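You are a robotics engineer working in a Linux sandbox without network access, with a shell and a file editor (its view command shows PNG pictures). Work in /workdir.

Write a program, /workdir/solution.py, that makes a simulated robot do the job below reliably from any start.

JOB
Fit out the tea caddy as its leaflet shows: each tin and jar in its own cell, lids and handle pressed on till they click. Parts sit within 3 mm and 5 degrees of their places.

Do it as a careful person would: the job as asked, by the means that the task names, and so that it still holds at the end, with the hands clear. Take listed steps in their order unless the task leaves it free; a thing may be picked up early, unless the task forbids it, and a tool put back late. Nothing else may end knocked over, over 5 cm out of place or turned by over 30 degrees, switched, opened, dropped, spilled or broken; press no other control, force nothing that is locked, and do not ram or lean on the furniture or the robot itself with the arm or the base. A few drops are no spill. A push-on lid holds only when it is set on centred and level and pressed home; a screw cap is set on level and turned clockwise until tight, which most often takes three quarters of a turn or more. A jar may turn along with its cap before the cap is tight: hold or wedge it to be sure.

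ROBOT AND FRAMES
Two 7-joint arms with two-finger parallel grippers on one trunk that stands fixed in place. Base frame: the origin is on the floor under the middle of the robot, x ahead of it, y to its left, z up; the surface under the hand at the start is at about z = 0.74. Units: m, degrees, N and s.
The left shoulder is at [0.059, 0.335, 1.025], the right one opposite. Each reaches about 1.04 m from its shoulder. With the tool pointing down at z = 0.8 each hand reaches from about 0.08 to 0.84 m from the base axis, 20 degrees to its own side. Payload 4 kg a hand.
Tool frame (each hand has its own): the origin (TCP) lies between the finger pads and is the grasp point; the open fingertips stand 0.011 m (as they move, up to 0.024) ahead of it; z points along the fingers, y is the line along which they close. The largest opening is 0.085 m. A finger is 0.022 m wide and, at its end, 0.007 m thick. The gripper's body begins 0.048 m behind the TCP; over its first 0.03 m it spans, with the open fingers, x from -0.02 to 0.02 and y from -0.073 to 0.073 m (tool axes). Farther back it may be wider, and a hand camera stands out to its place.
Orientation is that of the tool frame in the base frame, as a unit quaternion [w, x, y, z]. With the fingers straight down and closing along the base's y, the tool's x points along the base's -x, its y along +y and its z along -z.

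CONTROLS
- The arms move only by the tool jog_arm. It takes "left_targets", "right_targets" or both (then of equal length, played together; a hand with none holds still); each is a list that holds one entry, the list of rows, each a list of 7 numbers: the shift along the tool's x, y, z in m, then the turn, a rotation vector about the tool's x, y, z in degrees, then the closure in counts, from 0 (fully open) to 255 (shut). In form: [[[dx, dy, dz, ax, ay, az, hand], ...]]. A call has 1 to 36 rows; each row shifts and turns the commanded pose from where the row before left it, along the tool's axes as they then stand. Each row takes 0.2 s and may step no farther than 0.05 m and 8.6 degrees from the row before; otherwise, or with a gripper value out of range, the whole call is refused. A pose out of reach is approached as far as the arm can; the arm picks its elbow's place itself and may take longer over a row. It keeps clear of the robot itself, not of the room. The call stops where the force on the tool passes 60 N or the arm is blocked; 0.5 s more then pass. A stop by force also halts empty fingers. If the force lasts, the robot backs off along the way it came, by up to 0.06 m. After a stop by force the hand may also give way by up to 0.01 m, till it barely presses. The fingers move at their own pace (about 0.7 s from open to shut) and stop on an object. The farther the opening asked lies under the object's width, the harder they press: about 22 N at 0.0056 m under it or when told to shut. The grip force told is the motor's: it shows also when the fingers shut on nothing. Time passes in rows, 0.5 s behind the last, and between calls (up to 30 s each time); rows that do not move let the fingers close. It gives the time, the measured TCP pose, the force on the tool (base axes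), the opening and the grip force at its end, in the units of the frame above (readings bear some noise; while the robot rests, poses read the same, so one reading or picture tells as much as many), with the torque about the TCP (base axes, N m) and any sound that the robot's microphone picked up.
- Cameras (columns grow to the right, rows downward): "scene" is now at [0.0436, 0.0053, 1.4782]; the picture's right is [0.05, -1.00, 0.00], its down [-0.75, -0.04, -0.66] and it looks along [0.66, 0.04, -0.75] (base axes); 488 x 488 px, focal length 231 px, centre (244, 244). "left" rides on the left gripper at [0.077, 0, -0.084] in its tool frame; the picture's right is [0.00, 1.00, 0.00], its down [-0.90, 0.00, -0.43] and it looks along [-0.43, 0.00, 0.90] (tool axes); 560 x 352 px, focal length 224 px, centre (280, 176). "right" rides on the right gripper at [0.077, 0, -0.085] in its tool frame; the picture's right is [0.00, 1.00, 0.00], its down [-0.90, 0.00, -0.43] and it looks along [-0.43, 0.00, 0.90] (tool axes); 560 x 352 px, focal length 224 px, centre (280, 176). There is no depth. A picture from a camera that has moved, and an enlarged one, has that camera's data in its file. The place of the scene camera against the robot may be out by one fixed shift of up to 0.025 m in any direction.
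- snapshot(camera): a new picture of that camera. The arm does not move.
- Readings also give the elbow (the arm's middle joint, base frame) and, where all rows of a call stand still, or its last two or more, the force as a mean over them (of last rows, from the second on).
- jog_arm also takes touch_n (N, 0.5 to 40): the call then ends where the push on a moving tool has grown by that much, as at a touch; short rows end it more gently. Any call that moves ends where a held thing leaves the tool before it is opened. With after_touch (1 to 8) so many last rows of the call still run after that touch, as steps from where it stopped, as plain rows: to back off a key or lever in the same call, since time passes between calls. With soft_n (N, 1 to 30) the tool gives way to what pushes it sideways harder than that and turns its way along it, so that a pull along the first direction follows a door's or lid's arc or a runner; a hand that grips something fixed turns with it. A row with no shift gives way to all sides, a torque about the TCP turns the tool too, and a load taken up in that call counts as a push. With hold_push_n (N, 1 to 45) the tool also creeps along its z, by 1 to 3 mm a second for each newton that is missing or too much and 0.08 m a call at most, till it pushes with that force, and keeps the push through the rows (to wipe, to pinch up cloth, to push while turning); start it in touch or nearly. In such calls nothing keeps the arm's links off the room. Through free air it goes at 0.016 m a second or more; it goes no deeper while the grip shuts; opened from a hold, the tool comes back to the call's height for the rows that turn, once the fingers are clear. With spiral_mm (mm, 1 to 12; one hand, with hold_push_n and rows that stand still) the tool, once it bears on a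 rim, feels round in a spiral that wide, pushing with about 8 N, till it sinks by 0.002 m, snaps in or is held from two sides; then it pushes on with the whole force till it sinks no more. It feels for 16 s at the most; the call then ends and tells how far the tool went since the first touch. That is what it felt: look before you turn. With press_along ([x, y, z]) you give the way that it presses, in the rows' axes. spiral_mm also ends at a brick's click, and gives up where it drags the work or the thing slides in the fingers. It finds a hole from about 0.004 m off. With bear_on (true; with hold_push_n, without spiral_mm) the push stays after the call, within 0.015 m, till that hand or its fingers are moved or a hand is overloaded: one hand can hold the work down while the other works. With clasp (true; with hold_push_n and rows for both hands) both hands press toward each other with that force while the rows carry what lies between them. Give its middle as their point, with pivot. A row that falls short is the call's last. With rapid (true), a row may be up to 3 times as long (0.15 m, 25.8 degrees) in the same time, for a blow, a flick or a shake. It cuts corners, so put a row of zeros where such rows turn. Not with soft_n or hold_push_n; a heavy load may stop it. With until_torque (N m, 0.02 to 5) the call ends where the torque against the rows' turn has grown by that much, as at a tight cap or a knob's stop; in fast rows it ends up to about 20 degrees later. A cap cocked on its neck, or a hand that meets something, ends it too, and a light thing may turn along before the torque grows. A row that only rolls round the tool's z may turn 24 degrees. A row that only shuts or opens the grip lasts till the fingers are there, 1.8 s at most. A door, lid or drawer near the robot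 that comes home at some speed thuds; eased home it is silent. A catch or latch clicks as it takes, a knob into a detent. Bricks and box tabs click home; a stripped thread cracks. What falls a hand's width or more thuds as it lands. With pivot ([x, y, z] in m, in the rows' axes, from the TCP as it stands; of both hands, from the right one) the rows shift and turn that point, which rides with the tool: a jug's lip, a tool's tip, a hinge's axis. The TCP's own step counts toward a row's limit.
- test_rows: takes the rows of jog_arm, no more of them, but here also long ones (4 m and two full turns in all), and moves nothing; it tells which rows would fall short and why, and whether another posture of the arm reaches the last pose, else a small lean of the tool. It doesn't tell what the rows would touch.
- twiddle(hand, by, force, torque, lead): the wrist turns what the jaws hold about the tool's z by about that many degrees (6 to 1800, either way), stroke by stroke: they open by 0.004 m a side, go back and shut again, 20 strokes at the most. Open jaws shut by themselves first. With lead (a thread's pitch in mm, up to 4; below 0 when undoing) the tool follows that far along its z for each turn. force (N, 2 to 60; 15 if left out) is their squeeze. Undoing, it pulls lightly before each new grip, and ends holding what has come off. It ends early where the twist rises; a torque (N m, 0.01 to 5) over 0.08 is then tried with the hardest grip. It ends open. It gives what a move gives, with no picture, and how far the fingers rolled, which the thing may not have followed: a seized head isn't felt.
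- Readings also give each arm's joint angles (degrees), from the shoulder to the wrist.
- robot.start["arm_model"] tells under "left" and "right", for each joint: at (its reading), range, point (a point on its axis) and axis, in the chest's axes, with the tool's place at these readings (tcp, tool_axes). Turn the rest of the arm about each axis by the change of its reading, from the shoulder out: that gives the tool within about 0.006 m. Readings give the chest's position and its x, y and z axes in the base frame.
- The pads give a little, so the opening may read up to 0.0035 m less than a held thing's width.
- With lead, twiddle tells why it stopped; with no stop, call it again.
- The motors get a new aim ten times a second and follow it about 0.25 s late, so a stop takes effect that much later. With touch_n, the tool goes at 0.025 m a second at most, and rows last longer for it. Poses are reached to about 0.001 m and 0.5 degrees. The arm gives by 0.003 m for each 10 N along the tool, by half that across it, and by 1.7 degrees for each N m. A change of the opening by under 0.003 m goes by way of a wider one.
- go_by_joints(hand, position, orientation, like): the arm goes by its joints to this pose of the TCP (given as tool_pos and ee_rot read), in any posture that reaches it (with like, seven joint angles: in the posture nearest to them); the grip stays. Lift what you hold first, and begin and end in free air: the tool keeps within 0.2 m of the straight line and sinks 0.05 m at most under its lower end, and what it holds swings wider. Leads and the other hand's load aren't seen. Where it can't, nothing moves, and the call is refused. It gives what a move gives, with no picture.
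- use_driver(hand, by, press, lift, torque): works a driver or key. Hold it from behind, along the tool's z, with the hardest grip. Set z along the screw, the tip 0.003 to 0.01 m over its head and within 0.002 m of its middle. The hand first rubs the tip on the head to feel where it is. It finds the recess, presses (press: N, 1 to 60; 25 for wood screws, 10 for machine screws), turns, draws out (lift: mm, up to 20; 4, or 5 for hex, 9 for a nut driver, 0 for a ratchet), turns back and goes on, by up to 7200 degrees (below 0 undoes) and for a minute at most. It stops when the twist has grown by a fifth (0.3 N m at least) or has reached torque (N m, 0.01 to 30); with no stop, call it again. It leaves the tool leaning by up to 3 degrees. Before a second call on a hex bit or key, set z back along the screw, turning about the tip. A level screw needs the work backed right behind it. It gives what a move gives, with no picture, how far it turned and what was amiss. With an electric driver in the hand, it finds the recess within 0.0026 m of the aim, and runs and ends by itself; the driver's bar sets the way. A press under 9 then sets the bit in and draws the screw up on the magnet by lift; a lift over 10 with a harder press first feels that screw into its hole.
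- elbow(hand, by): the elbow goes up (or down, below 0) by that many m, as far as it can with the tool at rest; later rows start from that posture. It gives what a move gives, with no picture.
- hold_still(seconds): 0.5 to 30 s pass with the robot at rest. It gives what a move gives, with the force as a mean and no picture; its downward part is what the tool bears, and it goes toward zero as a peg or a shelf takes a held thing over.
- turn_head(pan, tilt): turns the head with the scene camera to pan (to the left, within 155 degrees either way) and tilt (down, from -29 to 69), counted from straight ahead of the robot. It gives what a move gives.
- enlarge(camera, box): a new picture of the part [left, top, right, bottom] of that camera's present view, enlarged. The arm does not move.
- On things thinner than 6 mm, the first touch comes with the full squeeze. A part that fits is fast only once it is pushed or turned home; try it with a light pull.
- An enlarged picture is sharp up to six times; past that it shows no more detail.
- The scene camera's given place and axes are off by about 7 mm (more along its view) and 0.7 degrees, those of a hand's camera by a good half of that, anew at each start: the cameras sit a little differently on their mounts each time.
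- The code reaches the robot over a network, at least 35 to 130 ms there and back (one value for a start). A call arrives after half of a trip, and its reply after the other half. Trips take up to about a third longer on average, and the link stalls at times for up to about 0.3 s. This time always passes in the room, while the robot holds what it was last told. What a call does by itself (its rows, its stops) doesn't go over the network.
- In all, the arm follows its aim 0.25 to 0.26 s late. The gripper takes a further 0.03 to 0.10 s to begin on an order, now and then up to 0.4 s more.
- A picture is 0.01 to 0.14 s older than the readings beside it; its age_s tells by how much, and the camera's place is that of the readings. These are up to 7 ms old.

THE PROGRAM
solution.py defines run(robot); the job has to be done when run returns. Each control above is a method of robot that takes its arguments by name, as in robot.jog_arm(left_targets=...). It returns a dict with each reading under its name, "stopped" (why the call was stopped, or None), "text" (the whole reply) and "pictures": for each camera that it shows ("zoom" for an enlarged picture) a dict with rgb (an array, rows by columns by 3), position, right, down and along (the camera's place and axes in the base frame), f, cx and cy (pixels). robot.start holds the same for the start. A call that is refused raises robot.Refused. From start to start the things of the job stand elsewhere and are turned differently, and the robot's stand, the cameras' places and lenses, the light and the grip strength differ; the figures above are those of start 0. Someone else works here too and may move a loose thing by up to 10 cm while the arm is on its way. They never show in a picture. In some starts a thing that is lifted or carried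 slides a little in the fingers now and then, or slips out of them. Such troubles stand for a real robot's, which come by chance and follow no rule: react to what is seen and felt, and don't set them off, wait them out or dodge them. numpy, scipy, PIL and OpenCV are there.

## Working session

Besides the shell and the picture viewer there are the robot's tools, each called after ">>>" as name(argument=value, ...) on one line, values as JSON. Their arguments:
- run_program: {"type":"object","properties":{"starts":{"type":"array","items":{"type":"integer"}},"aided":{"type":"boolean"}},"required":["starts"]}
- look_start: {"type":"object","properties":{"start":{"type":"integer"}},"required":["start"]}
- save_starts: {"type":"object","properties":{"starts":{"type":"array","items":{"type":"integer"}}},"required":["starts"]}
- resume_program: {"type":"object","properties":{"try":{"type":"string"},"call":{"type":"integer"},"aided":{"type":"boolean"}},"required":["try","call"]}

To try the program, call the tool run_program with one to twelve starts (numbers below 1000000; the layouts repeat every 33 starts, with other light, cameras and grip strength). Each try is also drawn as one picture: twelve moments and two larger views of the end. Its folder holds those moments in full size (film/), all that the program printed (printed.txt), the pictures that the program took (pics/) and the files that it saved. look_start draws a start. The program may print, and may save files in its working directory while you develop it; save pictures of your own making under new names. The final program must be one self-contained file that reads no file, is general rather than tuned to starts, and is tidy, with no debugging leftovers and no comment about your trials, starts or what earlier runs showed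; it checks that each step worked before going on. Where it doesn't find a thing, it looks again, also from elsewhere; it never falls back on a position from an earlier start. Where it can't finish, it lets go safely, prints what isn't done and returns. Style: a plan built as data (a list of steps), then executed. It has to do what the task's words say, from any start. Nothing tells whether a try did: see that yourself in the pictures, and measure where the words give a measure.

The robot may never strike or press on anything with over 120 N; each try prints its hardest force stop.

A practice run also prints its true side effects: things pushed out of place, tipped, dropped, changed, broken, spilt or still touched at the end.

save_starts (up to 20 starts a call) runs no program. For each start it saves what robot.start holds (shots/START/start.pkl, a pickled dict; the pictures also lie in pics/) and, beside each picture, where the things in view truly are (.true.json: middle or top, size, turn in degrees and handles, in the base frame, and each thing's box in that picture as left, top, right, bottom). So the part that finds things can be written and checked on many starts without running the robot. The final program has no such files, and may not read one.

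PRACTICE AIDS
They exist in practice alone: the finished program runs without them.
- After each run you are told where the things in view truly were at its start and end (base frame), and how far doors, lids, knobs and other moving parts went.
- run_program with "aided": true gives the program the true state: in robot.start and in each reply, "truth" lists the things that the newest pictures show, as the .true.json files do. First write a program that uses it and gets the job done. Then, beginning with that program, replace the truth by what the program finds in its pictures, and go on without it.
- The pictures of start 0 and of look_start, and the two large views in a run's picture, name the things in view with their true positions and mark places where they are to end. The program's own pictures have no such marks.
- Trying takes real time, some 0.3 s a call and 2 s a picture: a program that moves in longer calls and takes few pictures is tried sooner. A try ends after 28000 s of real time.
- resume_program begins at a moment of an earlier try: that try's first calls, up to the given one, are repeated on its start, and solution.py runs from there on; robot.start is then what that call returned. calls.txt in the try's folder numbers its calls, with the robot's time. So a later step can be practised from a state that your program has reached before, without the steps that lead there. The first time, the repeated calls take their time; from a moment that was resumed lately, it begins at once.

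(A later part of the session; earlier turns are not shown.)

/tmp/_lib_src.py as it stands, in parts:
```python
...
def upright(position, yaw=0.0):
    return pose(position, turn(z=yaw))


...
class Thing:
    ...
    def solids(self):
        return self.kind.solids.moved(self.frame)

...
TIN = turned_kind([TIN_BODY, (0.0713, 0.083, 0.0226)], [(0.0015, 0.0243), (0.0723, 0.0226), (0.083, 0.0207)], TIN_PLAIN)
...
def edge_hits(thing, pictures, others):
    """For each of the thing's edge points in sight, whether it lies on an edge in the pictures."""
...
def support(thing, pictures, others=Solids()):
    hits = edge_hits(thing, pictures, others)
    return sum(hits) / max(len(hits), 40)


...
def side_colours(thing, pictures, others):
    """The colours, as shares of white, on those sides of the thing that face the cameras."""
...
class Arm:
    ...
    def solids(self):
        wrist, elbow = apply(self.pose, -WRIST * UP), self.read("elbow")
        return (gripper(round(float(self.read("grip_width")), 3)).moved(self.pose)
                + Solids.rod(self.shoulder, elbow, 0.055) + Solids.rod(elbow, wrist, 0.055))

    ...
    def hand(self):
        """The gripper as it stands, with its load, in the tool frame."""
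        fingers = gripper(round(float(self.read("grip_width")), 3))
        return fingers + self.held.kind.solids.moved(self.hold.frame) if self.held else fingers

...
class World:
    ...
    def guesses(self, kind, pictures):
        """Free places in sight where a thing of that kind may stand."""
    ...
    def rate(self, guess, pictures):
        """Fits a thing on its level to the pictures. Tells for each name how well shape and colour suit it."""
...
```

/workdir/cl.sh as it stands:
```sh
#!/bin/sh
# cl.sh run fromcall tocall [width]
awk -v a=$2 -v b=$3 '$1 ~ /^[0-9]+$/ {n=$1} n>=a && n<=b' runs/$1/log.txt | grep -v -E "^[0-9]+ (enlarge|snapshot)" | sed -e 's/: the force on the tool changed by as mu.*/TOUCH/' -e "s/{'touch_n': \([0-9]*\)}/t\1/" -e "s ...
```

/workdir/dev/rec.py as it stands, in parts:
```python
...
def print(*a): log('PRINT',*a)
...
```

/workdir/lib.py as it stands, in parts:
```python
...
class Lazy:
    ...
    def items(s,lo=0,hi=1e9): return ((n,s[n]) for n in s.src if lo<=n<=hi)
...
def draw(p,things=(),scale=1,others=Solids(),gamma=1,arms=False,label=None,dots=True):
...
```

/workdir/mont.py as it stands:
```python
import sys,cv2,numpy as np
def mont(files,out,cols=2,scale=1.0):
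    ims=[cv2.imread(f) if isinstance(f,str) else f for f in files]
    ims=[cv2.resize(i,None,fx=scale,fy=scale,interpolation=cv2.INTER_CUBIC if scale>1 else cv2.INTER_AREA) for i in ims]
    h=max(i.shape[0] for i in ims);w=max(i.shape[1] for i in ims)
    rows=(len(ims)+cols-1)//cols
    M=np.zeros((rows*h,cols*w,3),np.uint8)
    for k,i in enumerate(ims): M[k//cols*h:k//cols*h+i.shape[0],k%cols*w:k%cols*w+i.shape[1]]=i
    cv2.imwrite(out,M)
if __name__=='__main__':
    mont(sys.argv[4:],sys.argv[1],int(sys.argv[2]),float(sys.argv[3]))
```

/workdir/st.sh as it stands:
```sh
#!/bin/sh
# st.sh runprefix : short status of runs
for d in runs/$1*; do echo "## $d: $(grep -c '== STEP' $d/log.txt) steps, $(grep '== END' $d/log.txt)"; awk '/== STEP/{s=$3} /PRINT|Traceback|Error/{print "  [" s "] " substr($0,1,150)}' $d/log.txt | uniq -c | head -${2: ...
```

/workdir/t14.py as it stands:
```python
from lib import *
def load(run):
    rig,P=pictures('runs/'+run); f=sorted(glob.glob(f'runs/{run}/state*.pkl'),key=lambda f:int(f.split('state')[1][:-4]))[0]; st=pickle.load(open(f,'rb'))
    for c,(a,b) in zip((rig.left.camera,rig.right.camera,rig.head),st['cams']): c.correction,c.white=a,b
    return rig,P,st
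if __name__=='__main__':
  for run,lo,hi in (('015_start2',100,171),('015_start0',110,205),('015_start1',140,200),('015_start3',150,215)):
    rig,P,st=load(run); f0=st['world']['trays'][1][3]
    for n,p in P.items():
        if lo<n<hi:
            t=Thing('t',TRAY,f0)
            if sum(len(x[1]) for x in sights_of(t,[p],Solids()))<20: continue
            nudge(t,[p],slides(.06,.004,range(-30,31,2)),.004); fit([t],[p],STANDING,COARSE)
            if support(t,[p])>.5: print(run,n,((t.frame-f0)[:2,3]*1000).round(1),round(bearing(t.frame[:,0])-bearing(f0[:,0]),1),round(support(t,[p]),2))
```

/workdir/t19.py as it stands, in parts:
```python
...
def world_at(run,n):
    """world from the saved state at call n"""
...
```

>>> run_program(starts=[49,50,51,52,57,58,59,60,61,62,63,64], aided=true)

```text
start 49: the program ran to its end; ended at 1047 s after 655 calls; force stops 0; side effects: none; picture: runs/020_start49/film.png
truly, at the start (base frame, m): tea caddy middle [0.567, 0.132, 0.761], turned -179.0 degrees; short divider middle [0.605, 0.47, 0.766], turned 0.0 degrees; short divider middle [0.605, 0.41, 0.766], turned 0.0 degrees; short divider middle [0.605, 0.35, 0.766], turned 0.0 degrees; long divider middle [0.699, 0.41, 0.766], turned -90.0 degrees; black tea tin middle [0.409, -0.171, 0.782], turned -15.0 degrees; green tea tin middle [0.74, -0.408, 0.782], turned 165.0 degrees; mint tea tin middle [0.386, -0.364, 0.782], turned 10.0 degrees; lemon tea tin middle [0.877, -0.283, 0.782], turned -99.0 degrees; coffee jar middle [0.587, -0.316, 0.781], turned 7.0 degrees; cocoa jar middle [0.64, -0.126, 0.781], turned 127.0 degrees; sugar jar middle [0.683, -0.021, 0.776], turned -111.0 degrees; honey jar middle [0.531, -0.43, 0.776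], turned -65.0 degrees; tin lid middle [0.82, -0.177, 0.748], turned -162.0 degrees; tin lid middle [0.673, -0.254, 0.753], turned -144.0 degrees; tin lid middle [0.582, 0.01, 0.748], turned 147.0 degrees
truly, at the end (base frame, m): tea caddy middle [0.567, 0.132, 0.761], turned -179.0 degrees; short divider middle [0.508, 0.131, 0.77], turned -89.0 degrees; short divider middle [0.567, 0.133, 0.77], turned -89.0 degrees; short divider middle [0.627, 0.133, 0.77], turned -89.0 degrees; long divider middle [0.567, 0.132, 0.77], turned 1.0 degrees; black tea tin middle [0.655, 0.104, 0.792], turned 32.0 degrees; green tea tin middle [0.596, 0.102, 0.792], turned -177.0 degrees; mint tea tin middle [0.537, 0.101, 0.792], turned 87.0 degrees; lemon tea tin middle [0.477, 0.101, 0.792], turned -99.0 degrees; coffee jar middle [0.656, 0.162, 0.786], turned 37.0 degrees; cocoa jar middle [0.597, 0.162, 0.786], turned 127.0 degrees; sugar jar middle [0.537, 0.161, 0.786], turned -94.0 degrees; honey jar middle [0.479, 0.161, 0.786], turned -3.0 degrees; tin lid middle [0.477, 0.101, 0.83], turned 168.0 degrees; tin lid middle [0.537, 0.101, 0.83], turned -127.0 degrees; tin lid middle [0.655, 0.104, 0.83], turned -137.0 degrees

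start 50: the simulator could not run this start; take another

start 51: the simulator could not run this start; take another

start 52: the simulator could not run this start; take another

start 57: the program ran to its end; ended at 1045 s after 696 calls; force stops 0; side effects: none; picture: runs/020_start57/film.png
truly, at the start (base frame, m): tea caddy middle [0.58, 0.095, 0.761], turned -90.0 degrees; short divider middle [0.605, 0.47, 0.766], turned 0.0 degrees; short divider middle [0.605, 0.41, 0.766], turned 0.0 degrees; short divider middle [0.605, 0.35, 0.766], turned 0.0 degrees; long divider middle [0.699, 0.41, 0.766], turned -90.0 degrees; black tea tin middle [0.828, -0.328, 0.782], turned -49.0 degrees; green tea tin middle [0.806, -0.172, 0.782], turned 42.0 degrees; mint tea tin middle [0.458, -0.23, 0.782], turned -45.0 degrees; lemon tea tin middle [0.406, -0.066, 0.782], turned 166.0 degrees; coffee jar middle [0.699, -0.405, 0.776], turned 30.0 degrees; cocoa jar middle [0.706, -0.146, 0.781], turned 150.0 degrees; sugar jar middle [0.715, -0.014, 0.776], turned 79.0 degrees; honey jar middle [0.711, -0.315, 0.781], turned -163.0 degrees; tin lid middle [0.45, 0.093, 0.748], turned -14.0 degrees; tin lid middle [0.709, 0.089, 0.748], turned -159.0 degrees; tin lid middle [0.606, -0.253, 0.753], turned -177.0 degrees
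truly, at the end (base frame, m): tea caddy middle [0.58, 0.095, 0.761], turned -90.0 degrees; short divider middle [0.58, 0.035, 0.77], turned 0.0 degrees; short divider middle [0.58, 0.095, 0.77], turned 0.0 degrees; short divider middle [0.58, 0.154, 0.77], turned 0.0 degrees; long divider middle [0.58, 0.095, 0.77], turned -90.0 degrees; black tea tin middle [0.609, 0.184, 0.792], turned -9.0 degrees; green tea tin middle [0.609, 0.124, 0.792], turned 85.0 degrees; mint tea tin middle [0.609, 0.065, 0.792], turned -62.0 degrees; lemon tea tin middle [0.61, 0.005, 0.792], turned 154.0 degrees; coffee jar middle [0.551, 0.183, 0.786], turned 75.0 degrees; cocoa jar middle [0.551, 0.124, 0.786], turned 180.0 degrees; sugar jar middle [0.55, 0.065, 0.786], turned 65.0 degrees; honey jar middle [0.551, 0.006, 0.786], turned 152.0 degrees; tin lid middle [0.609, 0.124, 0.83], turned -47.0 degrees; tin lid middle [0.609, 0.184, 0.83], turned 172.0 degrees; tin lid middle [0.609, 0.065, 0.83], turned -133.0 degrees

start 58: the simulator could not run this start; take another

start 59: the program ran to its end; ended at 1051 s after 696 calls; force stops 0; side effects: none; picture: runs/020_start59/film.png
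truly, at the start (base frame, m): tea caddy middle [0.522, 0.222, 0.761], turned -3.0 degrees; short divider middle [0.605, 0.57, 0.766], turned 0.0 degrees; short divider middle [0.605, 0.51, 0.766], turned 0.0 degrees; short divider middle [0.605, 0.45, 0.766], turned 0.0 degrees; long divider middle [0.699, 0.51, 0.766], turned -90.0 degrees; black tea tin middle [0.73, -0.229, 0.787], turned -167.0 degrees; green tea tin middle [0.706, 0.078, 0.782], turned 123.0 degrees; mint tea tin middle [0.52, -0.338, 0.782], turned -55.0 degrees; lemon tea tin middle [0.452, -0.07, 0.782], turned -96.0 degrees; coffee jar middle [0.871, -0.09, 0.776], turned -67.0 degrees; cocoa jar middle [0.839, -0.202, 0.776], turned -153.0 degrees; sugar jar middle [0.45, 0.07, 0.776], turned -76.0 degrees; honey jar middle [0.566, -0.078, 0.781], turned 101.0 degrees; tin lid middle [0.434, -0.196, 0.748], turned -20.0 degrees; tin lid middle [0.718, -0.069, 0.753], turned -4.0 degrees; tin lid middle [0.681, -0.331, 0.748], turned 163.0 degrees
truly, at the end (base frame, m): tea caddy middle [0.522, 0.222, 0.761], turned -3.0 degrees; short divider middle [0.58, 0.22, 0.77], turned -93.0 degrees; short divider middle [0.521, 0.223, 0.77], turned -93.0 degrees; short divider middle [0.462, 0.225, 0.77], turned -93.0 degrees; long divider middle [0.521, 0.223, 0.77], turned 177.0 degrees; black tea tin middle [0.436, 0.257, 0.792], turned -125.0 degrees; green tea tin middle [0.493, 0.252, 0.792], turned 121.0 degrees; mint tea tin middle [0.551, 0.25, 0.792], turned -117.0 degrees; lemon tea tin middle [0.61, 0.246, 0.792], turned -55.0 degrees; coffee jar middle [0.431, 0.197, 0.786], turned 5.0 degrees; cocoa jar middle [0.491, 0.193, 0.786], turned -21.0 degrees; sugar jar middle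 [0.55, 0.191, 0.786], turned -4.0 degrees; honey jar middle [0.609, 0.188, 0.786], turned 98.0 degrees; tin lid middle [0.551, 0.25, 0.83], turned 38.0 degrees; tin lid middle [0.493, 0.252, 0.83], turned 10.0 degrees; tin lid middle [0.61, 0.246, 0.83], turned 130.0 degrees

start 60: the program ran to its end; ended at 1164 s after 752 calls; force stops 0; side effects: none; picture: runs/020_start60/film.png
truly, at the start (base frame, m): tea caddy middle [0.507, 0.211, 0.761], turned 176.0 degrees; short divider middle [0.605, 0.52, 0.766], turned 0.0 degrees; short divider middle [0.605, 0.46, 0.766], turned 0.0 degrees; short divider middle [0.605, 0.4, 0.766], turned 0.0 degrees; long divider middle [0.699, 0.46, 0.766], turned -90.0 degrees; black tea tin middle [0.821, -0.157, 0.782], turned -127.0 degrees; green tea tin middle [0.72, -0.062, 0.787], turned -90.0 degrees; mint tea tin middle [0.654, -0.377, 0.782], turned -150.0 degrees; lemon tea tin middle [0.655, -0.128, 0.787], turned 168.0 degrees; coffee jar middle [0.671, 0.044, 0.776], turned 134.0 degrees; cocoa jar middle [0.825, -0.317, 0.776], turned -140.0 degrees; sugar jar middle [0.632, -0.257, 0.781], turned 145.0 degrees; honey jar middle [0.461, 0.082, 0.776], turned -21.0 degrees; tin lid middle [0.734, -0.146, 0.753], turned -121.0 degrees; tin lid middle [0.463, -0.036, 0.748], turned -164.0 degrees; tin lid middle [0.456, -0.354, 0.748], turned -127.0 degrees
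truly, at the end (base frame, m): tea caddy middle [0.507, 0.211, 0.761], turned 176.0 degrees; short divider middle [0.449, 0.215, 0.77], turned -94.0 degrees; short divider middle [0.507, 0.21, 0.77], turned -95.0 degrees; short divider middle [0.566, 0.206, 0.77], turned -94.0 degrees; long divider middle [0.508, 0.21, 0.77], turned 176.0 degrees; black tea tin middle [0.592, 0.174, 0.792], turned -88.0 degrees; green tea tin middle [0.533, 0.178, 0.792], turned -94.0 degrees; mint tea tin middle [0.475, 0.183, 0.792], turned -138.0 degrees; lemon tea tin middle [0.417, 0.189, 0.792], turned 165.0 degrees; coffee jar middle [0.599, 0.234, 0.786], turned 85.0 degrees; cocoa jar middle [0.539, 0.238, 0.786], turned -80.0 degrees; sugar jar middle [0.481, 0.242, 0.786], turned -145.0 degrees; honey jar middle [0.421, 0.247, 0.786], turned -22.0 degrees; tin lid middle [0.533, 0.178, 0.83], turned -109.0 degrees; tin lid middle [0.592, 0.174, 0.83], turned -123.0 degrees; tin lid middle [0.475, 0.183, 0.83], turned -132.0 degrees

start 61: the program ran to its end; ended at 1190 s after 752 calls; force stops 0; side effects: none; picture: runs/020_start61/film.png
truly, at the start (base frame, m): tea caddy middle [0.57, 0.054, 0.761], turned -19.0 degrees; short divider middle [0.605, 0.47, 0.766], turned 0.0 degrees; short divider middle [0.605, 0.41, 0.766], turned 0.0 degrees; short divider middle [0.605, 0.35, 0.766], turned 0.0 degrees; long divider middle [0.699, 0.41, 0.766], turned -90.0 degrees; black tea tin middle [0.932, -0.198, 0.782], turned -150.0 degrees; green tea tin middle [0.848, -0.231, 0.782], turned 65.0 degrees; mint tea tin middle [0.654, -0.448, 0.782], turned 97.0 degrees; lemon tea tin middle [0.72, -0.184, 0.787], turned -90.0 degrees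; coffee jar middle [0.813, -0.402, 0.776], turned -68.0 degrees; cocoa jar middle [0.648, -0.257, 0.781], turned -123.0 degrees; sugar jar middle [0.397, -0.228, 0.776], turned 38.0 degrees; honey jar middle [0.721, -0.119, 0.781], turned -4.0 degrees; tin lid middle [0.636, -0.11, 0.753], turned -50.0 degrees; tin lid middle [0.397, -0.137, 0.748], turned 158.0 degrees; tin lid middle [0.56, -0.256, 0.753], turned 90.0 degrees
truly, at the end (base frame, m): tea caddy middle [0.571, 0.054, 0.761], turned -19.0 degrees; short divider middle [0.626, 0.034, 0.77], turned -109.0 degrees; short divider middle [0.571, 0.053, 0.77], turned -109.0 degrees; short divider middle [0.515, 0.072, 0.77], turned -109.0 degrees; long divider middle [0.571, 0.053, 0.77], turned -19.0 degrees; black tea tin middle [0.497, 0.11, 0.792], turned 175.0 degrees; green tea tin middle [0.551, 0.091, 0.792], turned 37.0 degrees; mint tea tin middle [0.606, 0.072, 0.792], turned 124.0 degrees; lemon tea tin middle [0.663, 0.052, 0.792], turned -142.0 degrees; coffee jar middle [0.477, 0.054, 0.786], turned 3.0 degrees; cocoa jar middle [0.533, 0.035, 0.786], turned -22.0 degrees; sugar jar middle [0.589, 0.016, 0.786], turned 34.0 degrees; honey jar middle [0.645, -0.003, 0.786], turned -82.0 degrees; tin lid middle [0.497, 0.11, 0.83], turned 171.0 degrees; tin lid middle [0.551, 0.091, 0.83], turned -161.0 degrees; tin lid middle [0.606, 0.072, 0.83], turned 57.0 degrees

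start 62: the program ran to its end; ended at 1009 s after 675 calls; force stops 0; side effects: none; picture: runs/020_start62/film.png
truly, at the start (base frame, m): tea caddy middle [0.58, 0.095, 0.761], turned -90.0 degrees; short divider middle [0.605, 0.47, 0.766], turned 0.0 degrees; short divider middle [0.605, 0.41, 0.766], turned 0.0 degrees; short divider middle [0.605, 0.35, 0.766], turned 0.0 degrees; long divider middle [0.699, 0.41, 0.766], turned -90.0 degrees; black tea tin middle [0.825, -0.296, 0.782], turned 141.0 degrees; green tea tin middle [0.633, -0.172, 0.787], turned 98.0 degrees; mint tea tin middle [0.713, -0.111, 0.787], turned -111.0 degrees; lemon tea tin middle [0.711, -0.204, 0.787], turned 1.0 degrees; coffee jar middle [0.6, -0.446, 0.776], turned 133.0 degrees; cocoa jar middle [0.448, 0.126, 0.776], turned -155.0 degrees; sugar jar middle [0.858, -0.201, 0.776], turned -5.0 degrees; honey jar middle [0.602, -0.322, 0.781], turned -174.0 degrees; tin lid middle [0.706, 0.073, 0.748], turned -113.0 degrees; tin lid middle [0.716, -0.01, 0.748], turned 156.0 degrees; tin lid middle [0.555, -0.106, 0.753], turned -17.0 degrees
truly, at the end (base frame, m): tea caddy middle [0.58, 0.095, 0.761], turned -90.0 degrees; short divider middle [0.58, 0.036, 0.77], turned 0.0 degrees; short divider middle [0.579, 0.095, 0.77], turned 0.0 degrees; short divider middle [0.579, 0.154, 0.77], turned 0.0 degrees; long divider middle [0.579, 0.094, 0.77], turned -90.0 degrees; black tea tin middle [0.608, 0.185, 0.792], turned -179.0 degrees; green tea tin middle [0.607, 0.124, 0.792], turned 169.0 degrees; mint tea tin middle [0.608, 0.066, 0.792], turned -68.0 degrees; lemon tea tin middle [0.609, 0.009, 0.792], turned 61.0 degrees; coffee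 jar middle [0.55, 0.182, 0.786], turned -153.0 degrees; cocoa jar middle [0.549, 0.124, 0.786], turned -170.0 degrees; sugar jar middle [0.55, 0.066, 0.786], turned -65.0 degrees; honey jar middle [0.551, 0.007, 0.786], turned -129.0 degrees; tin lid middle [0.608, 0.185, 0.83], turned -147.0 degrees; tin lid middle [0.607, 0.124, 0.83], turned 174.0 degrees; tin lid middle [0.608, 0.066, 0.83], turned -17.0 degrees

start 63: the program ran to its end; ended at 460 s after 269 calls; force stops 0; side effects: none; picture: runs/020_start63/film.png
truly, at the start (base frame, m): tea caddy middle [0.591, 0.203, 0.761], turned 171.0 degrees; short divider middle [0.605, 0.52, 0.766], turned 0.0 degrees; short divider middle [0.605, 0.46, 0.766], turned 0.0 degrees; short divider middle [0.605, 0.4, 0.766], turned 0.0 degrees; long divider middle [0.699, 0.46, 0.766], turned -90.0 degrees; black tea tin middle [0.605, -0.203, 0.787], turned 62.0 degrees; green tea tin middle [0.406, -0.147, 0.782], turned -94.0 degrees; mint tea tin middle [0.465, -0.349, 0.782], turned 82.0 degrees; lemon tea tin middle [0.79, -0.271, 0.782], turned -94.0 degrees; coffee jar middle [0.68, -0.288, 0.781], turned 73.0 degrees; cocoa jar middle [0.789, -0.171, 0.776], turned 142.0 degrees; sugar jar middle [0.673, -0.095, 0.781], turned 131.0 degrees; honey jar middle [0.634, -0.394, 0.776], turned 161.0 degrees; tin lid middle [0.612, 0.037, 0.748], turned -35.0 degrees; tin lid middle [0.727, -0.371, 0.748], turned 164.0 degrees; tin lid middle [0.426, -0.004, 0.748], turned -134.0 degrees
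truly, at the end (base frame, m): tea caddy middle [0.591, 0.203, 0.761], turned 171.0 degrees; short divider middle [0.532, 0.213, 0.77], turned -99.0 degrees; short divider middle [0.591, 0.203, 0.77], turned -99.0 degrees; short divider middle [0.649, 0.193, 0.77], turned -99.0 degrees; long divider middle [0.59, 0.203, 0.77], turned 171.0 degrees; black tea tin middle [0.605, -0.203, 0.787], turned 62.0 degrees; green tea tin middle [0.406, -0.147, 0.782], turned -94.0 degrees; mint tea tin middle [0.465, -0.349, 0.782], turned 82.0 degrees; lemon tea tin middle [0.79, -0.271, 0.782], turned -94.0 degrees; coffee jar middle [0.68, -0.288, 0.781], turned 73.0 degrees; cocoa jar middle [0.789, -0.171, 0.776], turned 142.0 degrees; sugar jar middle [0.673, -0.095, 0.781], turned 131.0 degrees; honey jar middle [0.634, -0.394, 0.776], turned 161.0 degrees; tin lid middle [0.612, 0.037, 0.748], turned -35.0 degrees; tin lid middle [0.727, -0.371, 0.748], turned 164.0 degrees; tin lid middle [0.426, -0.004, 0.748], turned -134.0 degrees

start 64: the simulator could not run this start; take another
```

```bash
cd /workdir; ./st.sh 020 14; ls runs/020*; for d in runs/020*; do grep OFF $d/log.txt | tail -1; done
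```

```text
## runs/020_start49: 17 steps, == END 655 1046.6 cpu 107 real 2147
      1   [16] PRINT The caddy is fitted out.
## runs/020_start50: 0 steps, 
## runs/020_start51: 0 steps, 
## runs/020_start52: 0 steps, 
## runs/020_start57: 19 steps, == END 696 1045.4 cpu 119 real 2172
      1   [9] PRINT the green tea does not sit well and is set in again
      1   [11] PRINT the lemon tea does not sit well and is set in again
      1   [16] PRINT The caddy is fitted out.
## runs/020_start58: 0 steps, 
## runs/020_start59: 19 steps, == END 696 1050.7 cpu 118 real 2184
      1   [6] PRINT mint tea: the mint tea is not as it was
      1   [14] PRINT the black tea does not sit well and is set in again
      1   [16] PRINT The caddy is fitted out.
## runs/020_start60: 21 steps, == END 752 1164.1 cpu 134 real 2351
      1   [6] PRINT mint tea: the mint tea slipped out of the hand
      1   [9] PRINT lid on the green tea: the fingers did not close on the lid
      1   [15] PRINT honey: the honey slipped out of the hand
      1   [16] PRINT handle: the handle slipped out of the hand
      1   [16] PRINT The caddy is fitted out.
## runs/020_start61: 19 steps, == END 752 1190.5 cpu 133 real 2383
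      1   [2] PRINT short divider: the short divider slipped out of the hand
      1   [6] PRINT the black tea does not sit well and is set in again
      1   [16] PRINT The caddy is fitted out.
## runs/020_start62: 19 steps, == END 675 1009.1 cpu 125 real 2168
      1   [10] PRINT the black tea does not sit well and is set in again
      1   [11] PRINT lid on the lemon tea: the lid is not as it was
      1   [16] PRINT The caddy is fitted out.
## runs/020_start63: 12 steps, == END 269 417.2 cpu 119 real 1363
      8   [4] PRINT black tea: no grip on the black tea is free
      1   [4] PRINT Not done: black tea, green tea, mint tea, lemon tea, lid on the black tea, lid on the green tea, lid on the mint tea, lid on the lemon tea, coff
## runs/020_start64: 0 steps, 
runs/020_start49:
calls.pkl
calls.txt
film
film.png
log.txt
pics
printed.txt
solution.py
state108.pkl
state142.pkl
state199.pkl
state234.pkl
state271.pkl
state309.pkl
state343.pkl
state377.pkl
state39.pkl
state411.pkl
state446.pkl
state477.pkl
state508.pkl
state545.pkl
state580.pkl
state612.pkl
state74.pkl

runs/020_start50:
calls.pkl
log.txt
pics
printed.txt
solution.py

runs/020_start51:
calls.pkl
log.txt
pics
printed.txt
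solution.py

runs/020_start52:
calls.pkl
log.txt
pics
printed.txt
solution.py

runs/020_start57:
calls.pkl
calls.txt
film
film.png
log.txt
pics
printed.txt
solution.py
state120.pkl
state160.pkl
state218.pkl
state254.pkl
state287.pkl
state319.pkl
state353.pkl
state381.pkl
state419.pkl
state43.pkl
state439.pkl
state472.pkl
state508.pkl
state528.pkl
state562.pkl
state593.pkl
state625.pkl
state660.pkl
state81.pkl

runs/020_start58:
calls.pkl
log.txt
pics
printed.txt
solution.py

runs/020_start59:
calls.pkl
calls.txt
film
film.png
log.txt
pics
printed.txt
solution.py
state110.pkl
state143.pkl
state201.pkl
state236.pkl
state274.pkl
state284.pkl
state294.pkl
state331.pkl
state364.pkl
state397.pkl
state40.pkl
state433.pkl
state468.pkl
state504.pkl
state537.pkl
state569.pkl
state609.pkl
state629.pkl
state662.pkl
state75.pkl

runs/020_start60:
calls.pkl
calls.txt
film
film.png
log.txt
pics
printed.txt
solution.py
state108.pkl
state141.pkl
state203.pkl
state240.pkl
state269.pkl
state282.pkl
state292.pkl
state325.pkl
state355.pkl
state38.pkl
state392.pkl
state407.pkl
state417.pkl
state450.pkl
state485.pkl
state518.pkl
state552.pkl
state600.pkl
state635.pkl
state646.pkl
state659.pkl
state691.pkl
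state704.pkl
state715.pkl
state74.pkl

runs/020_start61:
calls.pkl
calls.txt
film
film.png
log.txt
pics
printed.txt
solution.py
state123.pkl
state158.pkl
state172.pkl
state183.pkl
state218.pkl
state278.pkl
state315.pkl
state350.pkl
state384.pkl
state402.pkl
state441.pkl
state474.pkl
state508.pkl
state542.pkl
state581.pkl
state613.pkl
state641.pkl
state675.pkl
state708.pkl
state87.pkl

runs/020_start62:
calls.pkl
calls.txt
film
film.png
log.txt
pics
printed.txt
solution.py
state114.pkl
state152.pkl
state209.pkl
state243.pkl
state274.pkl
state307.pkl
state337.pkl
state373.pkl
state39.pkl
state405.pkl
state441.pkl
state460.pkl
state466.pkl
state475.pkl
state508.pkl
state542.pkl
state572.pkl
state607.pkl
state636.pkl
state75.pkl

runs/020_start63:
calls.pkl
calls.txt
film
film.png
log.txt
pics
printed.txt
solution.py
state128.pkl
state162.pkl
state222.pkl
state233.pkl
state239.pkl
state245.pkl
state251.pkl
state257.pkl
state263.pkl
state269.pkl
state56.pkl
state93.pkl

runs/020_start64:
calls.pkl
log.txt
pics
printed.txt
solution.py
   OFF black 1.2 green 1.9 mint  2.3 lemon 2.0 coffe 1.0 cocoa 0.6 sugar 1.1 honey 0.3
   OFF black 1.1 mint  0.8 green 1.1 lemon 1.6 coffe 0.5 cocoa 0.3 sugar 1.3 honey 0.5
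   OFF green 1.6 mint  1.6 lemon 2.1 coffe 1.3 cocoa 1.8 sugar 0.4 black 1.6 honey 1.3
   OFF black 1.3 green 2.1 mint  2.0 lemon 1.7 coffe 1.0 cocoa 0.3 sugar 0.6 honey 0.8
   OFF green 1.7 mint  2.3 black 0.8 lemon 1.3 coffe 1.4 cocoa 1.0 sugar 0.5 honey 0.4
   OFF green 1.9 mint  1.3 lemon 2.3 black 2.1 coffe 1.3 cocoa 1.0 sugar 0.6 honey 0.8
   OFF 
```

```bash
cd /workdir; for s in 50 51 52 58 64; do echo "## $s"; cat runs/020_start$s/printed.txt | head; tail -4 runs/020_start$s/log.txt | cut -c1-200; ls runs/020_start$s/pics | wc -l; done; free -g; df -h /workdir | tail -1; ./cl.sh 020_start63 200 235
```

```text
## 50
35 enlarge {'camera': 'left'} 
37 61.1 jog l 11  [0.6322, 0.1962, 0.9612] F [0.0, -0.4, -1.2] w 0.0853  
38 enlarge {'camera': 'left'} 
40 64.7 jog l 10  [0.3628, 0.4799, 1.0697] F [0.2, 0.1, 1.2] w 0.0853  
34
## 51
39 enlarge {'camera': 'left'} 
41 58.8 jog l 11  [0.6222, 0.1378, 0.9611] F [-0.2, 0.4, 0.7] w 0.0853  
42 enlarge {'camera': 'left'} 
44 61.8 jog l 10  [0.3601, 0.4805, 1.0689] F [-0.7, 0.2, 0.7] w 0.0853  
34
## 52
37 60.3 jog l 11  [0.6236, 0.1942, 0.9605] F [0.2, 0.4, -0.6] w 0.0849  
38 enlarge {'camera': 'left'} 
40 63.6 jog l 9  [0.3594, 0.478, 1.0667] F [-0.3, -0.4, -0.7] w 0.0849  
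41 64.3 jog l 1  [0.3595, 0.4791, 1.0687] F [0.3, 0.5, 0.0] w 0.0849  
34
## 58
19 enlarge {'camera': 'right'} 
21 37.6 jog r 11  [0.3611, 0.2438, 0.96] F [0.3, 0.7, 0.3] w 0.0855  
22 enlarge {'camera': 'right'} 
24 44.7 jog r 30  [0.3607, -0.48, 1.0698] F [0.6, 0.1, -0.5] w 0.0855  
26
## 64
34 snapshot {'camera': 'left'} 
36 59.6 jog l 11  [0.5786, 0.2389, 0.9599] F [0.2, -0.3, 0.1] w 0.0851  
37 enlarge {'camera': 'left'} 
39 62.7 jog l 8  [0.3617, 0.478, 1.0702] F [0.0, -0.6, 0.7] w 0.0851  
34
               total        used        free      shared  buff/cache   available
Mem:               3           0           3           0           0           3
Swap:              0           0           0
/dev/vda        252G  4.4G   77G   6% /
201 372.3 jog l 14 [0.6221 0.1988 0.9028] F [0.3 1.0 -0.1] w 0.0049 
202 373.4 jog l 1 [0.6207 0.1984 0.9036] F [-0.4 -0.3 0.1] w 0.0049 
 M caddy True [0.99 0.99] d [0. 0.2 0. ] [-0. -0. 0.] err [ 0.3 0.4 -0.1] yaw -0.5 lean 0.0/0
206 378.7 jog r 14 [0.634 0.0441 1.0322] F [0.8 -0.9 0.2] w 0.0852 
 M caddy True [0.96 0.96] d [-1.1 -1.9 0. ] [ 0. 0. -0.] err [-0.8 -1.5 -0.1] yaw -0.5 lean 0.0/0
 M held long divider True [0.94 0.93] d [ 1.7 0.7 -1.6] [-0.1 0.1 0.2] err [ 0.2 0.3 -0.7] yaw 0.4 lean 0.1/0
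208 380.9 jog l 2 [0.6186 0.1981 0.8476] F [0.5 -0.7 0.1] w 0.0049 
 M caddy True [1.0 1.0] d [-0. -0.1 0. ] [-0. -0. -0.] err [ 0.2 0.3 -0.1] yaw -0.5 lean 0.0/0
 M caddy True [0.96 0.96] d [-1. -1.8 0. ] [ 0. -0. -0.] err [-0.8 -1.5 -0.1] yaw -0.5 lean 0.0/0
 M held long divider True [0.92 0.9] d [-0.4 -0.4 0.1] [ 0. -0.1 -0.2] err [ 0.5 0.5 -0.7] yaw 0.2 lean 0.2/0
212 384.2 jog l 1 [0.6183 0.1981 0.8393] F [-0.3 0.5 -0.3] w 0.0049 
213 385.3 jog l 1 [0.6188 0.197 0.8396] F [0.3 0.2 -0.4] w 0.0049 
214 388.4 jog l 10 t2 [0.6192 0.1977 0.8229] F [-0.4 2.1 -1.2] w 0.0049 )TOUCH
215 394.3 jog l 25 push2 [0.6188 0.1976 0.8076] F [-1.0 1.1 -1.2] w 0.0049 
216 397.2 jog l 14 t7 [0.6184 0.1978 0.7959] F [0.8 1.3 0.6] w 0.0052 )TOUCH
 PRESS long divider True [-1. -0.2 -0.2] []
217 398.4 jog l 1 [0.6183 0.1967 0.7959] F [-0.1 1.1 -0.9] w 0.0121 
218 400.5 jog l 6 [0.6183 0.1954 0.8363] F [1.2 -0.1 -0.1] w 0.0121 
219 401.6 jog l 1 [0.6186 0.1971 0.8682] F [0.2 -0.6 -0.8] w 0.0121 
221 404.3 jog l 7 [0.655 0.2504 0.9984] F [-0.4 -0.1 0.0] w 0.0121 
 M caddy True [0.91 0.91] d [-0.1 0. -0. ] [ 0. 0. -0.] err [ 0.2 0.3 -0.1] yaw -0.5 lean 0.0/0
 M long divider True [0.94 0.76] d [ 0.4 -0.3 0.5] [-0. -0.1 -0. ] err [1.6 0. 0.4] yaw -0.5 lean 0.1/0
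 M short divider True [0.84 0.91] d [-0.2 0.7 -0.2] [ 0.6 0.2 -0.2] err [ 0.8 0.8 -0.3] yaw -0.7 lean 0.6/0
 M short divider True [0.92 0.94] d [-0.1 0.1 0.1] [ 0.1 -0. 0. ] err [0.1 0.4 0. ] yaw -0.5 lean 0.1/0
 M short divider True [0.94 0.92] d [-0.1 0.1 0.2] [ 0.1 -0. 0. ] err [0.2 0.6 0.1] yaw -0.5 lean 0.1/0
 M caddy None [] d [0. 0. 0.] [-0. 0. -0.] err [ 0.2 0.3 -0.1] yaw -0.5 lean 0.0/0
 OFF 
== STEP 4 black tea call 222 t 404.3 cpu 94
!! TROUBLE no grip on the black tea is free
PRINT black tea: no grip on the black tea is free
== RECOVER call 222
224 410.4 jog l 9 [0.3648 0.4792 1.0708] F [-0.3 0.0 -0.2] w 0.0121 
225 412.3 jog l 1 [0.361 0.4803 1.07] F [-0.3 -0.1 0.4] w 0.0121 
227 417.2 jog r 14 [0.3596 -0.4802 1.0706] F [0.0 0.0 0.1] w 0.0852 
 M caddy True [0.96 0.96] d [0.1 0. 0. ] [-0. -0. 0.] err [ 0.3 0.3 -0.1] yaw -0.5 lean 0.0/0
 M green tea True [0.86 0.86] d [ 0.2 -0.1 -0. ] [ 0. -0. -0.] err [ 0.5 0.4 -0.5] lean 0.0/0
 M lid True [0.92 0.92] d [ 0. -0. 0.] [ 0. -0. 0.] err [ 0.7 0.4 -0.4] lean 0.0/0
 M lid True [0.95 0.97] d [ 0. -0.1 0. ] [-0. -0. -0.] err [ -27.4 -226.1 -0.4] lean 0.0/0
 M mint tea True [0.86 0.86] d [ 0.2 -0.1 -0. ] [ 0. -0. -0.] err [ 0.5 1.3 -0.5] lean 0.0/0
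 M lid True [0.99 0.99] d [0.1 0. 0. ] [ 0. -0. -0.] err [-0. 0.2 -0.4] lean 0.0/0
 M sugar True [0.7 0.72] d [0.2 0.1 0. ] [-0. 0. 0.] err [-0.3 1. -0.2] lean 0.0/0
 M coffee True [0.82 0.82] d [ 0.3 -0.1 -0. ] [-0. -0. 0.] err [ 0.1 1. -0.3] lean 0.0/0
 M honey True [0.96 0.95] d [-0.1 -0. -0. ] [ 0. 0. -0.] err [-0.5 0.9 -0.3] lean 0.0/0
 M cocoa True [0.88 0.89] d [ 0.2 0. -0. ] [-0. 0. 0.] err [ 0.5 -0. -0.3] lean 0.0/0
 M lemon tea None [] d [0. 0. 0.] [0. 0. 0.] err [-1.3 0.8 -0.5] lean 0.0/0
 M black tea None [] d [0. 0. 0.] [ 0. -0. -0.] err [186.3 -68.3 -5.5] lean 0.0/0
 M lid True [0.94 0.94] d [ 0.1 -0.1 0. ] [-0. -0. -0.] err [-0.9 1.4 -0.4] lean 0.0/0
 M handle True [0.88 0.89] d [ 2.3 -1.7 -0. ] [-0. 0. -0.6] 
== STEP 4 black tea call 233 t 417.2 cpu 98
!! TROUBLE no grip on the black tea is free
PRINT black tea: no grip on the black tea is free
== RECOVER call 233
```

```bash
cd /workdir; dmesg 2>/dev/null | tail -5; cat /sys/fs/cgroup/memory.events 2>/dev/null; cat /sys/fs/cgroup/memory.max /sys/fs/cgroup/memory.peak 2>/dev/null; grep -n -E "  D |EXAMIN" runs/020_start63/log.txt | cut -c1-1200 | head; cat lib.py
```

```text
28:   D detect [('green tea', [406.0, -147.0, 781.0], 0, 'err [ 0.3  0.5 -0.5] yaw 0.0 lean 0.0/0'), ('mint tea', [465.0, -348.0, 781.0], 0, 'err [ 0.3  1.4 -0.5] yaw 0.0 lean 0.0/0'), ('lemon tea', [789.0, -270.0, 781.0], 0, 'err [-1.3  0.8 -0.5] yaw 0.0 lean 0.0/0'), ('cocoa', [789.0, -171.0, 776.0], 0, 'err [ 0.3 -0.  -0.3] yaw 0.0 lean 0.0/0'), ('sugar', [673.0, -94.0, 781.0], 0, 'err [-0.4  0.9 -0.2] yaw 0.0 lean 0.0/0'), ('honey', [634.0, -393.0, 776.0], 0, 'err [-0.4  0.9 -0.3] yaw 0.0 lean 0.0/0'), ('lid', [399.0, -230.0, 748.0], 0, 'err [ -27.4 -226.1   -0.4] yaw 0.0 lean 0.0/0'), ('lid', [612.0, 37.0, 748.0], 0, 'err [-0.1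  0.2 -0.4] yaw 0.0 lean 0.0/0'), ('lid', [427.0, -4.0, 748.0], 0, 'err [ 0.7  0.4 -0.4] yaw 0.0 lean 0.0/0'), ('lid', [726.0, -370.0, 748.0], 0, 'err [-1.   1.5 -0.4] yaw 0.0 lean 0.0/0')] lost ['black tea', 'coffee'] cpu 14
29:   D detect [('coffee', [680.0, -287.0, 781.0], 0, 'err [-0.2  1.1 -0.3] yaw 0.0 lean 0.0/0')] lost ['black tea'] cpu 7
32:   D detect_fallen [] lost ['black tea'] cpu 0
33:   D detect_fallen [] lost ['black tea'] cpu 0
45:   D detect [('black tea', [791.0, -271.0, 782.0], 0, 'err [186.3 -68.3  -5.5] yaw 0.0 lean 0.0/0')] lost [] cpu 3
"""offline access to the source parts and to recorded runs"""
import glob,pickle,os,json,sys
_src=''.join(open(f).read() for f in sorted(glob.glob('/workdir/src/*.py')))
open('/tmp/_lib_src.py','w').write(_src)
exec(compile(_src,'/tmp/_lib_src.py','exec'))
from mont import mont
np.set_printoptions(precision=4,suppress=True,linewidth=170)
def rundir(r): return r if os.path.isdir(str(r)) else glob.glob(f'/workdir/runs/{int(r):03d}_*')[0]
def calls(r):
    d=rundir(r); f=open(d+'/calls.pkl','rb'); out=[]
    while True:
        try: out.append(pickle.load(f))
        except EOFError: return out
@lru_cache(None)
def picfiles(d):
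    ns=[n for n,name,kw,r in calls(d)[1:] if isinstance(r,dict) and r['pictures']]
    fs=sorted((f for f in glob.glob(d+'/pics/*.png') if not os.path.basename(f).startswith('000_')),key=lambda f:int(os.path.basename(f).split('_')[0]))
    if len(fs)!=len(ns): print('picture count mismatch',len(fs),len(ns))
    return dict(zip(ns,fs))
def with_rgb(d,n,r):
    r=dict(r); r['pictures']={k:dict(v,rgb=cv2.imread(picfiles(d)[n] if n else f'{d}/pics/000_{k}.png')[:,:,::-1].copy()) for k,v in r['pictures'].items()}; return r
class Done(BaseException): pass
class Replay:
    class Refused(Exception): pass
    def __init__(s,r,stop=None):
        s.d=rundir(r); s.c=calls(r); s.n=0; s.stop=stop; s.start=with_rgb(s.d,0,s.c[0][3])
    def __getattr__(s,name):
        def f(**kw):
            s.n+=1
            if s.n>=len(s.c) or (s.stop and s.n>s.stop): raise Done('end')
            n,nm,k,r=s.c[s.n]
            if nm!=name and {nm,name}!={'snapshot','enlarge'}: raise Done(f'diverged at {n}: {nm} vs {name}')
            if isinstance(r,str): raise s.Refused(r)
            return with_rgb(s.d,n,r)
        return f
class Lazy:
    def __init__(s): s.src={}; s.cache={}
    def __getitem__(s,n):
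        if n not in s.cache:
            if len(s.cache)>24: s.cache.pop(next(iter(s.cache)))
            d,rep,cam,arms,tool=s.src[n]; p=s.cache[n]=Picture(*with_rgb(d,n,rep)['pictures'].values(),cam,arms); p.tool=tool; p.n=n
        return s.cache[n]
    def __iter__(s): return iter(s.src)
    def __contains__(s,n): return n in s.src
    def items(s,lo=0,hi=1e9): return ((n,s[n]) for n in s.src if lo<=n<=hi)
def pictures(r):
    """rig and {call: Picture}"""
    rp=Replay(r); rig=Rig(rp); P=Lazy()
    for n,name,kw,rep in rp.c[1:]:
        if isinstance(rep,str): continue
        rig.readings.update(rep)
        if name in('snapshot','enlarge'):
            cam={'left':rig.left.camera,'right':rig.right.camera,'scene':rig.head}[kw['camera']]
            P.src[n]=(rp.d,rep,cam,join(a.solids for a in rig.arms),{a.side:a.pose for a in rig.arms})
    return rig,P
def draw(p,things=(),scale=1,others=Solids(),gamma=1,arms=False,label=None,dots=True):
    im=np.uint8((p.rgb[:,:,::-1]/255)**gamma*255); im=cv2.resize(im,None,fx=scale,fy=scale,interpolation=cv2.INTER_CUBIC)
    def dot(u,c):
        u=np.rint((u+.5)*scale-.5).astype(int)
        if 0<=u[0]<im.shape[1] and 0<=u[1]<im.shape[0]: im[u[1]:u[1]+1+(scale>1.5),u[0]:u[0]+1+(scale>1.5)]=c
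    for t in things:
        pts,_=t.kind.edges(apply(inv(t.frame),p.eye)); W=apply(t.frame,pts); W=W[p.shows(W,others+join([Solids()]+[o.solids for o in things if o is not t]),t.solids)]
        for u in p.project(W): dot(u,(0,255,0))
        if label and len(W): cv2.putText(im,t.name[:7],tuple(int(x) for x in p.project(t.middle)*scale),0,.4,(255,0,255))
    if arms:
        W=p.arms.wire; W=W[apply(inv(p.frame),W)[:,2]>.01]
        for u in p.project(W): dot(u,(255,255,0))
    cv2.putText(im,str(getattr(p,'n','')),(3,16),0,.55,(255,255,0),1)
    return im

def rectify(p,o,ex,ey,w,h,res,gamma=.7):
    xs=(np.arange(int(w/res))+.5)*res-w/2; ys=(np.arange(int(h/res))+.5)*res-h/2
    X=np.array(o)+xs[None,:,None]*np.array(ex)-ys[:,None,None]*np.array(ey)
    u=p.project(X).astype(np.float32)
    return np.uint8((cv2.remap(p.rgb,u[...,0],u[...,1],cv2.INTER_CUBIC)[:,:,::-1].clip(0,255)/255)**gamma*255).copy()

def truth(s):
    out={}
    for cam in ('scene','left','right'):
        t=json.load(open(f'/workdir/shots/{s%33}/pics/000_{cam}.true.json')); t=t if isinstance(t,list) else t['things']
        for x in t:
            if not any(v['centre']==x['centre'] for v in out.values()): out[x['name']+'+'*sum(k.startswith(x['name']) for k in out)]=x
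    return out
def survey13(s):
    rig,P=pictures(f'runs/013_start{s}'); f,a,b=pickle.load(open('/tmp/cal13.pkl','rb'))[s]
    rig.left.camera.correction=a; rig.head.correction=b
    return rig,P,Thing('caddy',CADDY,f),[P[n] for n in range(5,11)]
```

```bash
cd /workdir; cat t19.py | head -40; sed -n 26,46p runs/020_start63/log.txt | cut -c1-150
```

```text
from t14 import *
def world_at(run,n):
    """world from the saved state at call n"""
    rig,P=pictures('runs/'+run); st=pickle.load(open(f'runs/{run}/state{n}.pkl','rb'))
    for c,(a,b) in zip((rig.left.camera,rig.right.camera,rig.head),st['cams']): c.correction,c.white=a,b
    def thaw(x):
        if isinstance(x,tuple) and x[0]=='T': return Thing(x[1],globals()[x[2]],x[3])
        if isinstance(x,tuple) and x[0]=='S': return Solids(**x[1])
        return [thaw(y) for y in x] if isinstance(x,list) else x
    w=World(rig)
    for k,v in st['world'].items(): setattr(w,k,thaw(v))
    w.was_held=[thaw(a[2]) for a in st['arms'] if a[2]]
    return w,P
def states(run): return sorted(int(f.split('state')[1][:-4]) for f in glob.glob(f'runs/{run}/state*.pkl'))
37 enlarge {'camera': 'left'} 
39 84.4 jog l 8  [0.3619, 0.4822, 1.0694] F [0.0, -0.1, 0.8] w 0.0851  
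   D detect [('green tea', [406.0, -147.0, 781.0], 0, 'err [ 0.3  0.5 -0.5] yaw 0.0 lean 0.0/0'), ('mint tea', [465.0, -348.0, 781.0], 0, 'err [ 0.3  
   D detect [('coffee', [680.0, -287.0, 781.0], 0, 'err [-0.2  1.1 -0.3] yaw 0.0 lean 0.0/0')] lost ['black tea'] cpu 7
40 116.0 jog l 1  [0.3619, 0.4822, 1.0694] F [-0.4, -0.3, 0.2] w 0.0851  
41 117.5 jog r 1  [0.3612, -0.48, 1.0708] F [-0.7, -0.3, -1.3] w 0.0852  
   D detect_fallen [] lost ['black tea'] cpu 0
   D detect_fallen [] lost ['black tea'] cpu 0
43 120.8 jog r 6  [0.5129, -0.3236, 0.993] F [-0.5, -0.6, -0.8] w 0.0852  
44 snapshot {'camera': 'right'} 
46 124.2 jog r 8  [0.736, -0.3081, 0.9835] F [1.1, 0.5, -0.4] w 0.0852  
47 126.5 jog r 1  [0.734, -0.3078, 0.9834] F [-0.4, -0.1, 0.6] w 0.0852  
48 snapshot {'camera': 'right'} 
50 131.0 jog r 13  [0.6832, -0.0851, 0.9877] F [0.3, -0.6, 0.7] w 0.0852  
51 132.5 jog r 1  [0.6831, -0.0864, 0.9873] F [1.4, 0.2, 0.8] w 0.0852  
52 snapshot {'camera': 'right'} 
54 136.5 jog r 10  [0.5204, -0.0231, 0.9913] F [0.2, -1.2, -0.5] w 0.0852  
55 137.6 jog r 1  [0.5208, -0.0231, 0.9915] F [0.0, -0.1, 0.1] w 0.0852  
56 snapshot {'camera': 'right'} 
   D detect [('black tea', [791.0, -271.0, 782.0], 0, 'err [186.3 -68.3  -5.5] yaw 0.0 lean 0.0/0')] lost [] cpu 3
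== STEP 0 short divider call 56 t 137.6 cpu 77
```

```bash
cd /workdir; cat > t26.py <<'E'
from t19 import *
w,P=world_at('020_start63',56)
bt=[t for t in w.loose if t.name=='black tea'][0]; w.loose.remove(bt); w.lost=[bt]
true=Thing('black tea',TIN,upright((.605,-.203,.745)))
scene=[p for n,p in P.items(0,14) if p.camera.name=='scene']; hand=[p for n,p in P.items(43,56)]
print([p.n for p in scene],[p.n for p in hand])
for pics in (scene,hand):
    g=replace(true); print(w.rate(g,pics),g.middle,support(g,pics,w.solids()),[ (p.n,len(edge_hits(g,[p],w.solids())),round(support(g,[p],w.solids()),2)) for p in pics])
    print(np.median(side_colours(g,pics,w.solids()),0))
    G=list(itertools.islice(w.guesses(TIN,pics),36)); print(len(G),sorted([(round(norm(g.middle-true.middle)*1000),i) for i,g in enumerate(G)])[:3])
    for g in G:
        r=w.rate(g,pics)
        if r and r['black tea']>.4: print(g.middle,{k:round(v,2) for k,v in r.items()},len(edge_hits(g,pics,w.solids())))
cv2.imwrite('v/a.png',np.hstack([cv2.resize(draw(scene[0],[true]+w.loose),(488,488)),cv2.resize(draw(scene[3],[true]+w.loose),(488,488)),cv2.resize(draw(hand[0],[true]+w.loose),(776,488))]))
import resource; print(resource.getrusage(0).ru_maxrss/1e3)
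E
python t26.py
```

```text
[5, 6, 7, 8, 9, 10] [44, 48, 52, 56]
{'black tea': np.float64(0.6368920826703405), 'green tea': np.float64(0.24863028789844976), 'mint tea': np.float64(0.036597093686960624), 'lemon tea': np.float64(0.4395388840259711)} [ 0.6052 -0.2022  0.7865] 0.768361581920904 [(5, 121, np.float64(0.68)), (6, 76, np.float64(0.79)), (7, 0, 0.0), (8, 121, np.float64(0.79)), (9, 36, np.float64(0.88)), (10, 0, 0.0)]
[0.6003 0.2864 0.2652]
36 [(1, 2), (3, 9), (20, 22)]
[ 0.6053 -0.2022  0.7865] {'black tea': np.float64(0.64), 'green tea': np.float64(0.25), 'mint tea': np.float64(0.04), 'lemon tea': np.float64(0.44)} 353
[ 0.6051 -0.2023  0.7865] {'black tea': np.float64(0.62), 'green tea': np.float64(0.22), 'mint tea': np.float64(0.01), 'lemon tea': np.float64(0.42)} 352
{'black tea': np.float64(0.5295116261398313), 'green tea': np.float64(0.3284729842855073), 'mint tea': np.float64(0.13494858560241818), 'lemon tea': np.float64(0.45158417654219407)} [ 0.6047 -0.2041  0.7865] 0.7729468599033816 [(44, 92, np.float64(0.73)), (48, 0, 0.0), (52, 19, np.float64(0.48)), (56, 96, np.float64(0.77))]
[0.6583 0.3811 0.3525]
36 [(1, 1), (3, 23), (113, 4)]
[ 0.6041 -0.2044  0.7865] {'black tea': np.float64(0.6), 'green tea': np.float64(0.41), 'mint tea': np.float64(0.21), 'lemon tea': np.float64(0.53)} 206
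[ 0.7913 -0.2713  0.7815] {'black tea': np.float64(0.64), 'green tea': np.float64(0.64), 'mint tea': np.float64(0.64), 'lemon tea': np.float64(0.64)} 48
[ 0.575  -0.558   0.7815] {'black tea': np.float64(0.42), 'green tea': np.float64(0.42), 'mint tea': np.float64(0.42), 'lemon tea': np.float64(0.42)} 45
[0.8238 0.0844 0.7815] {'black tea': np.float64(0.44), 'green tea': np.float64(0.44), 'mint tea': np.float64(0.44), 'lemon tea': np.float64(0.44)} 55
321.632
```

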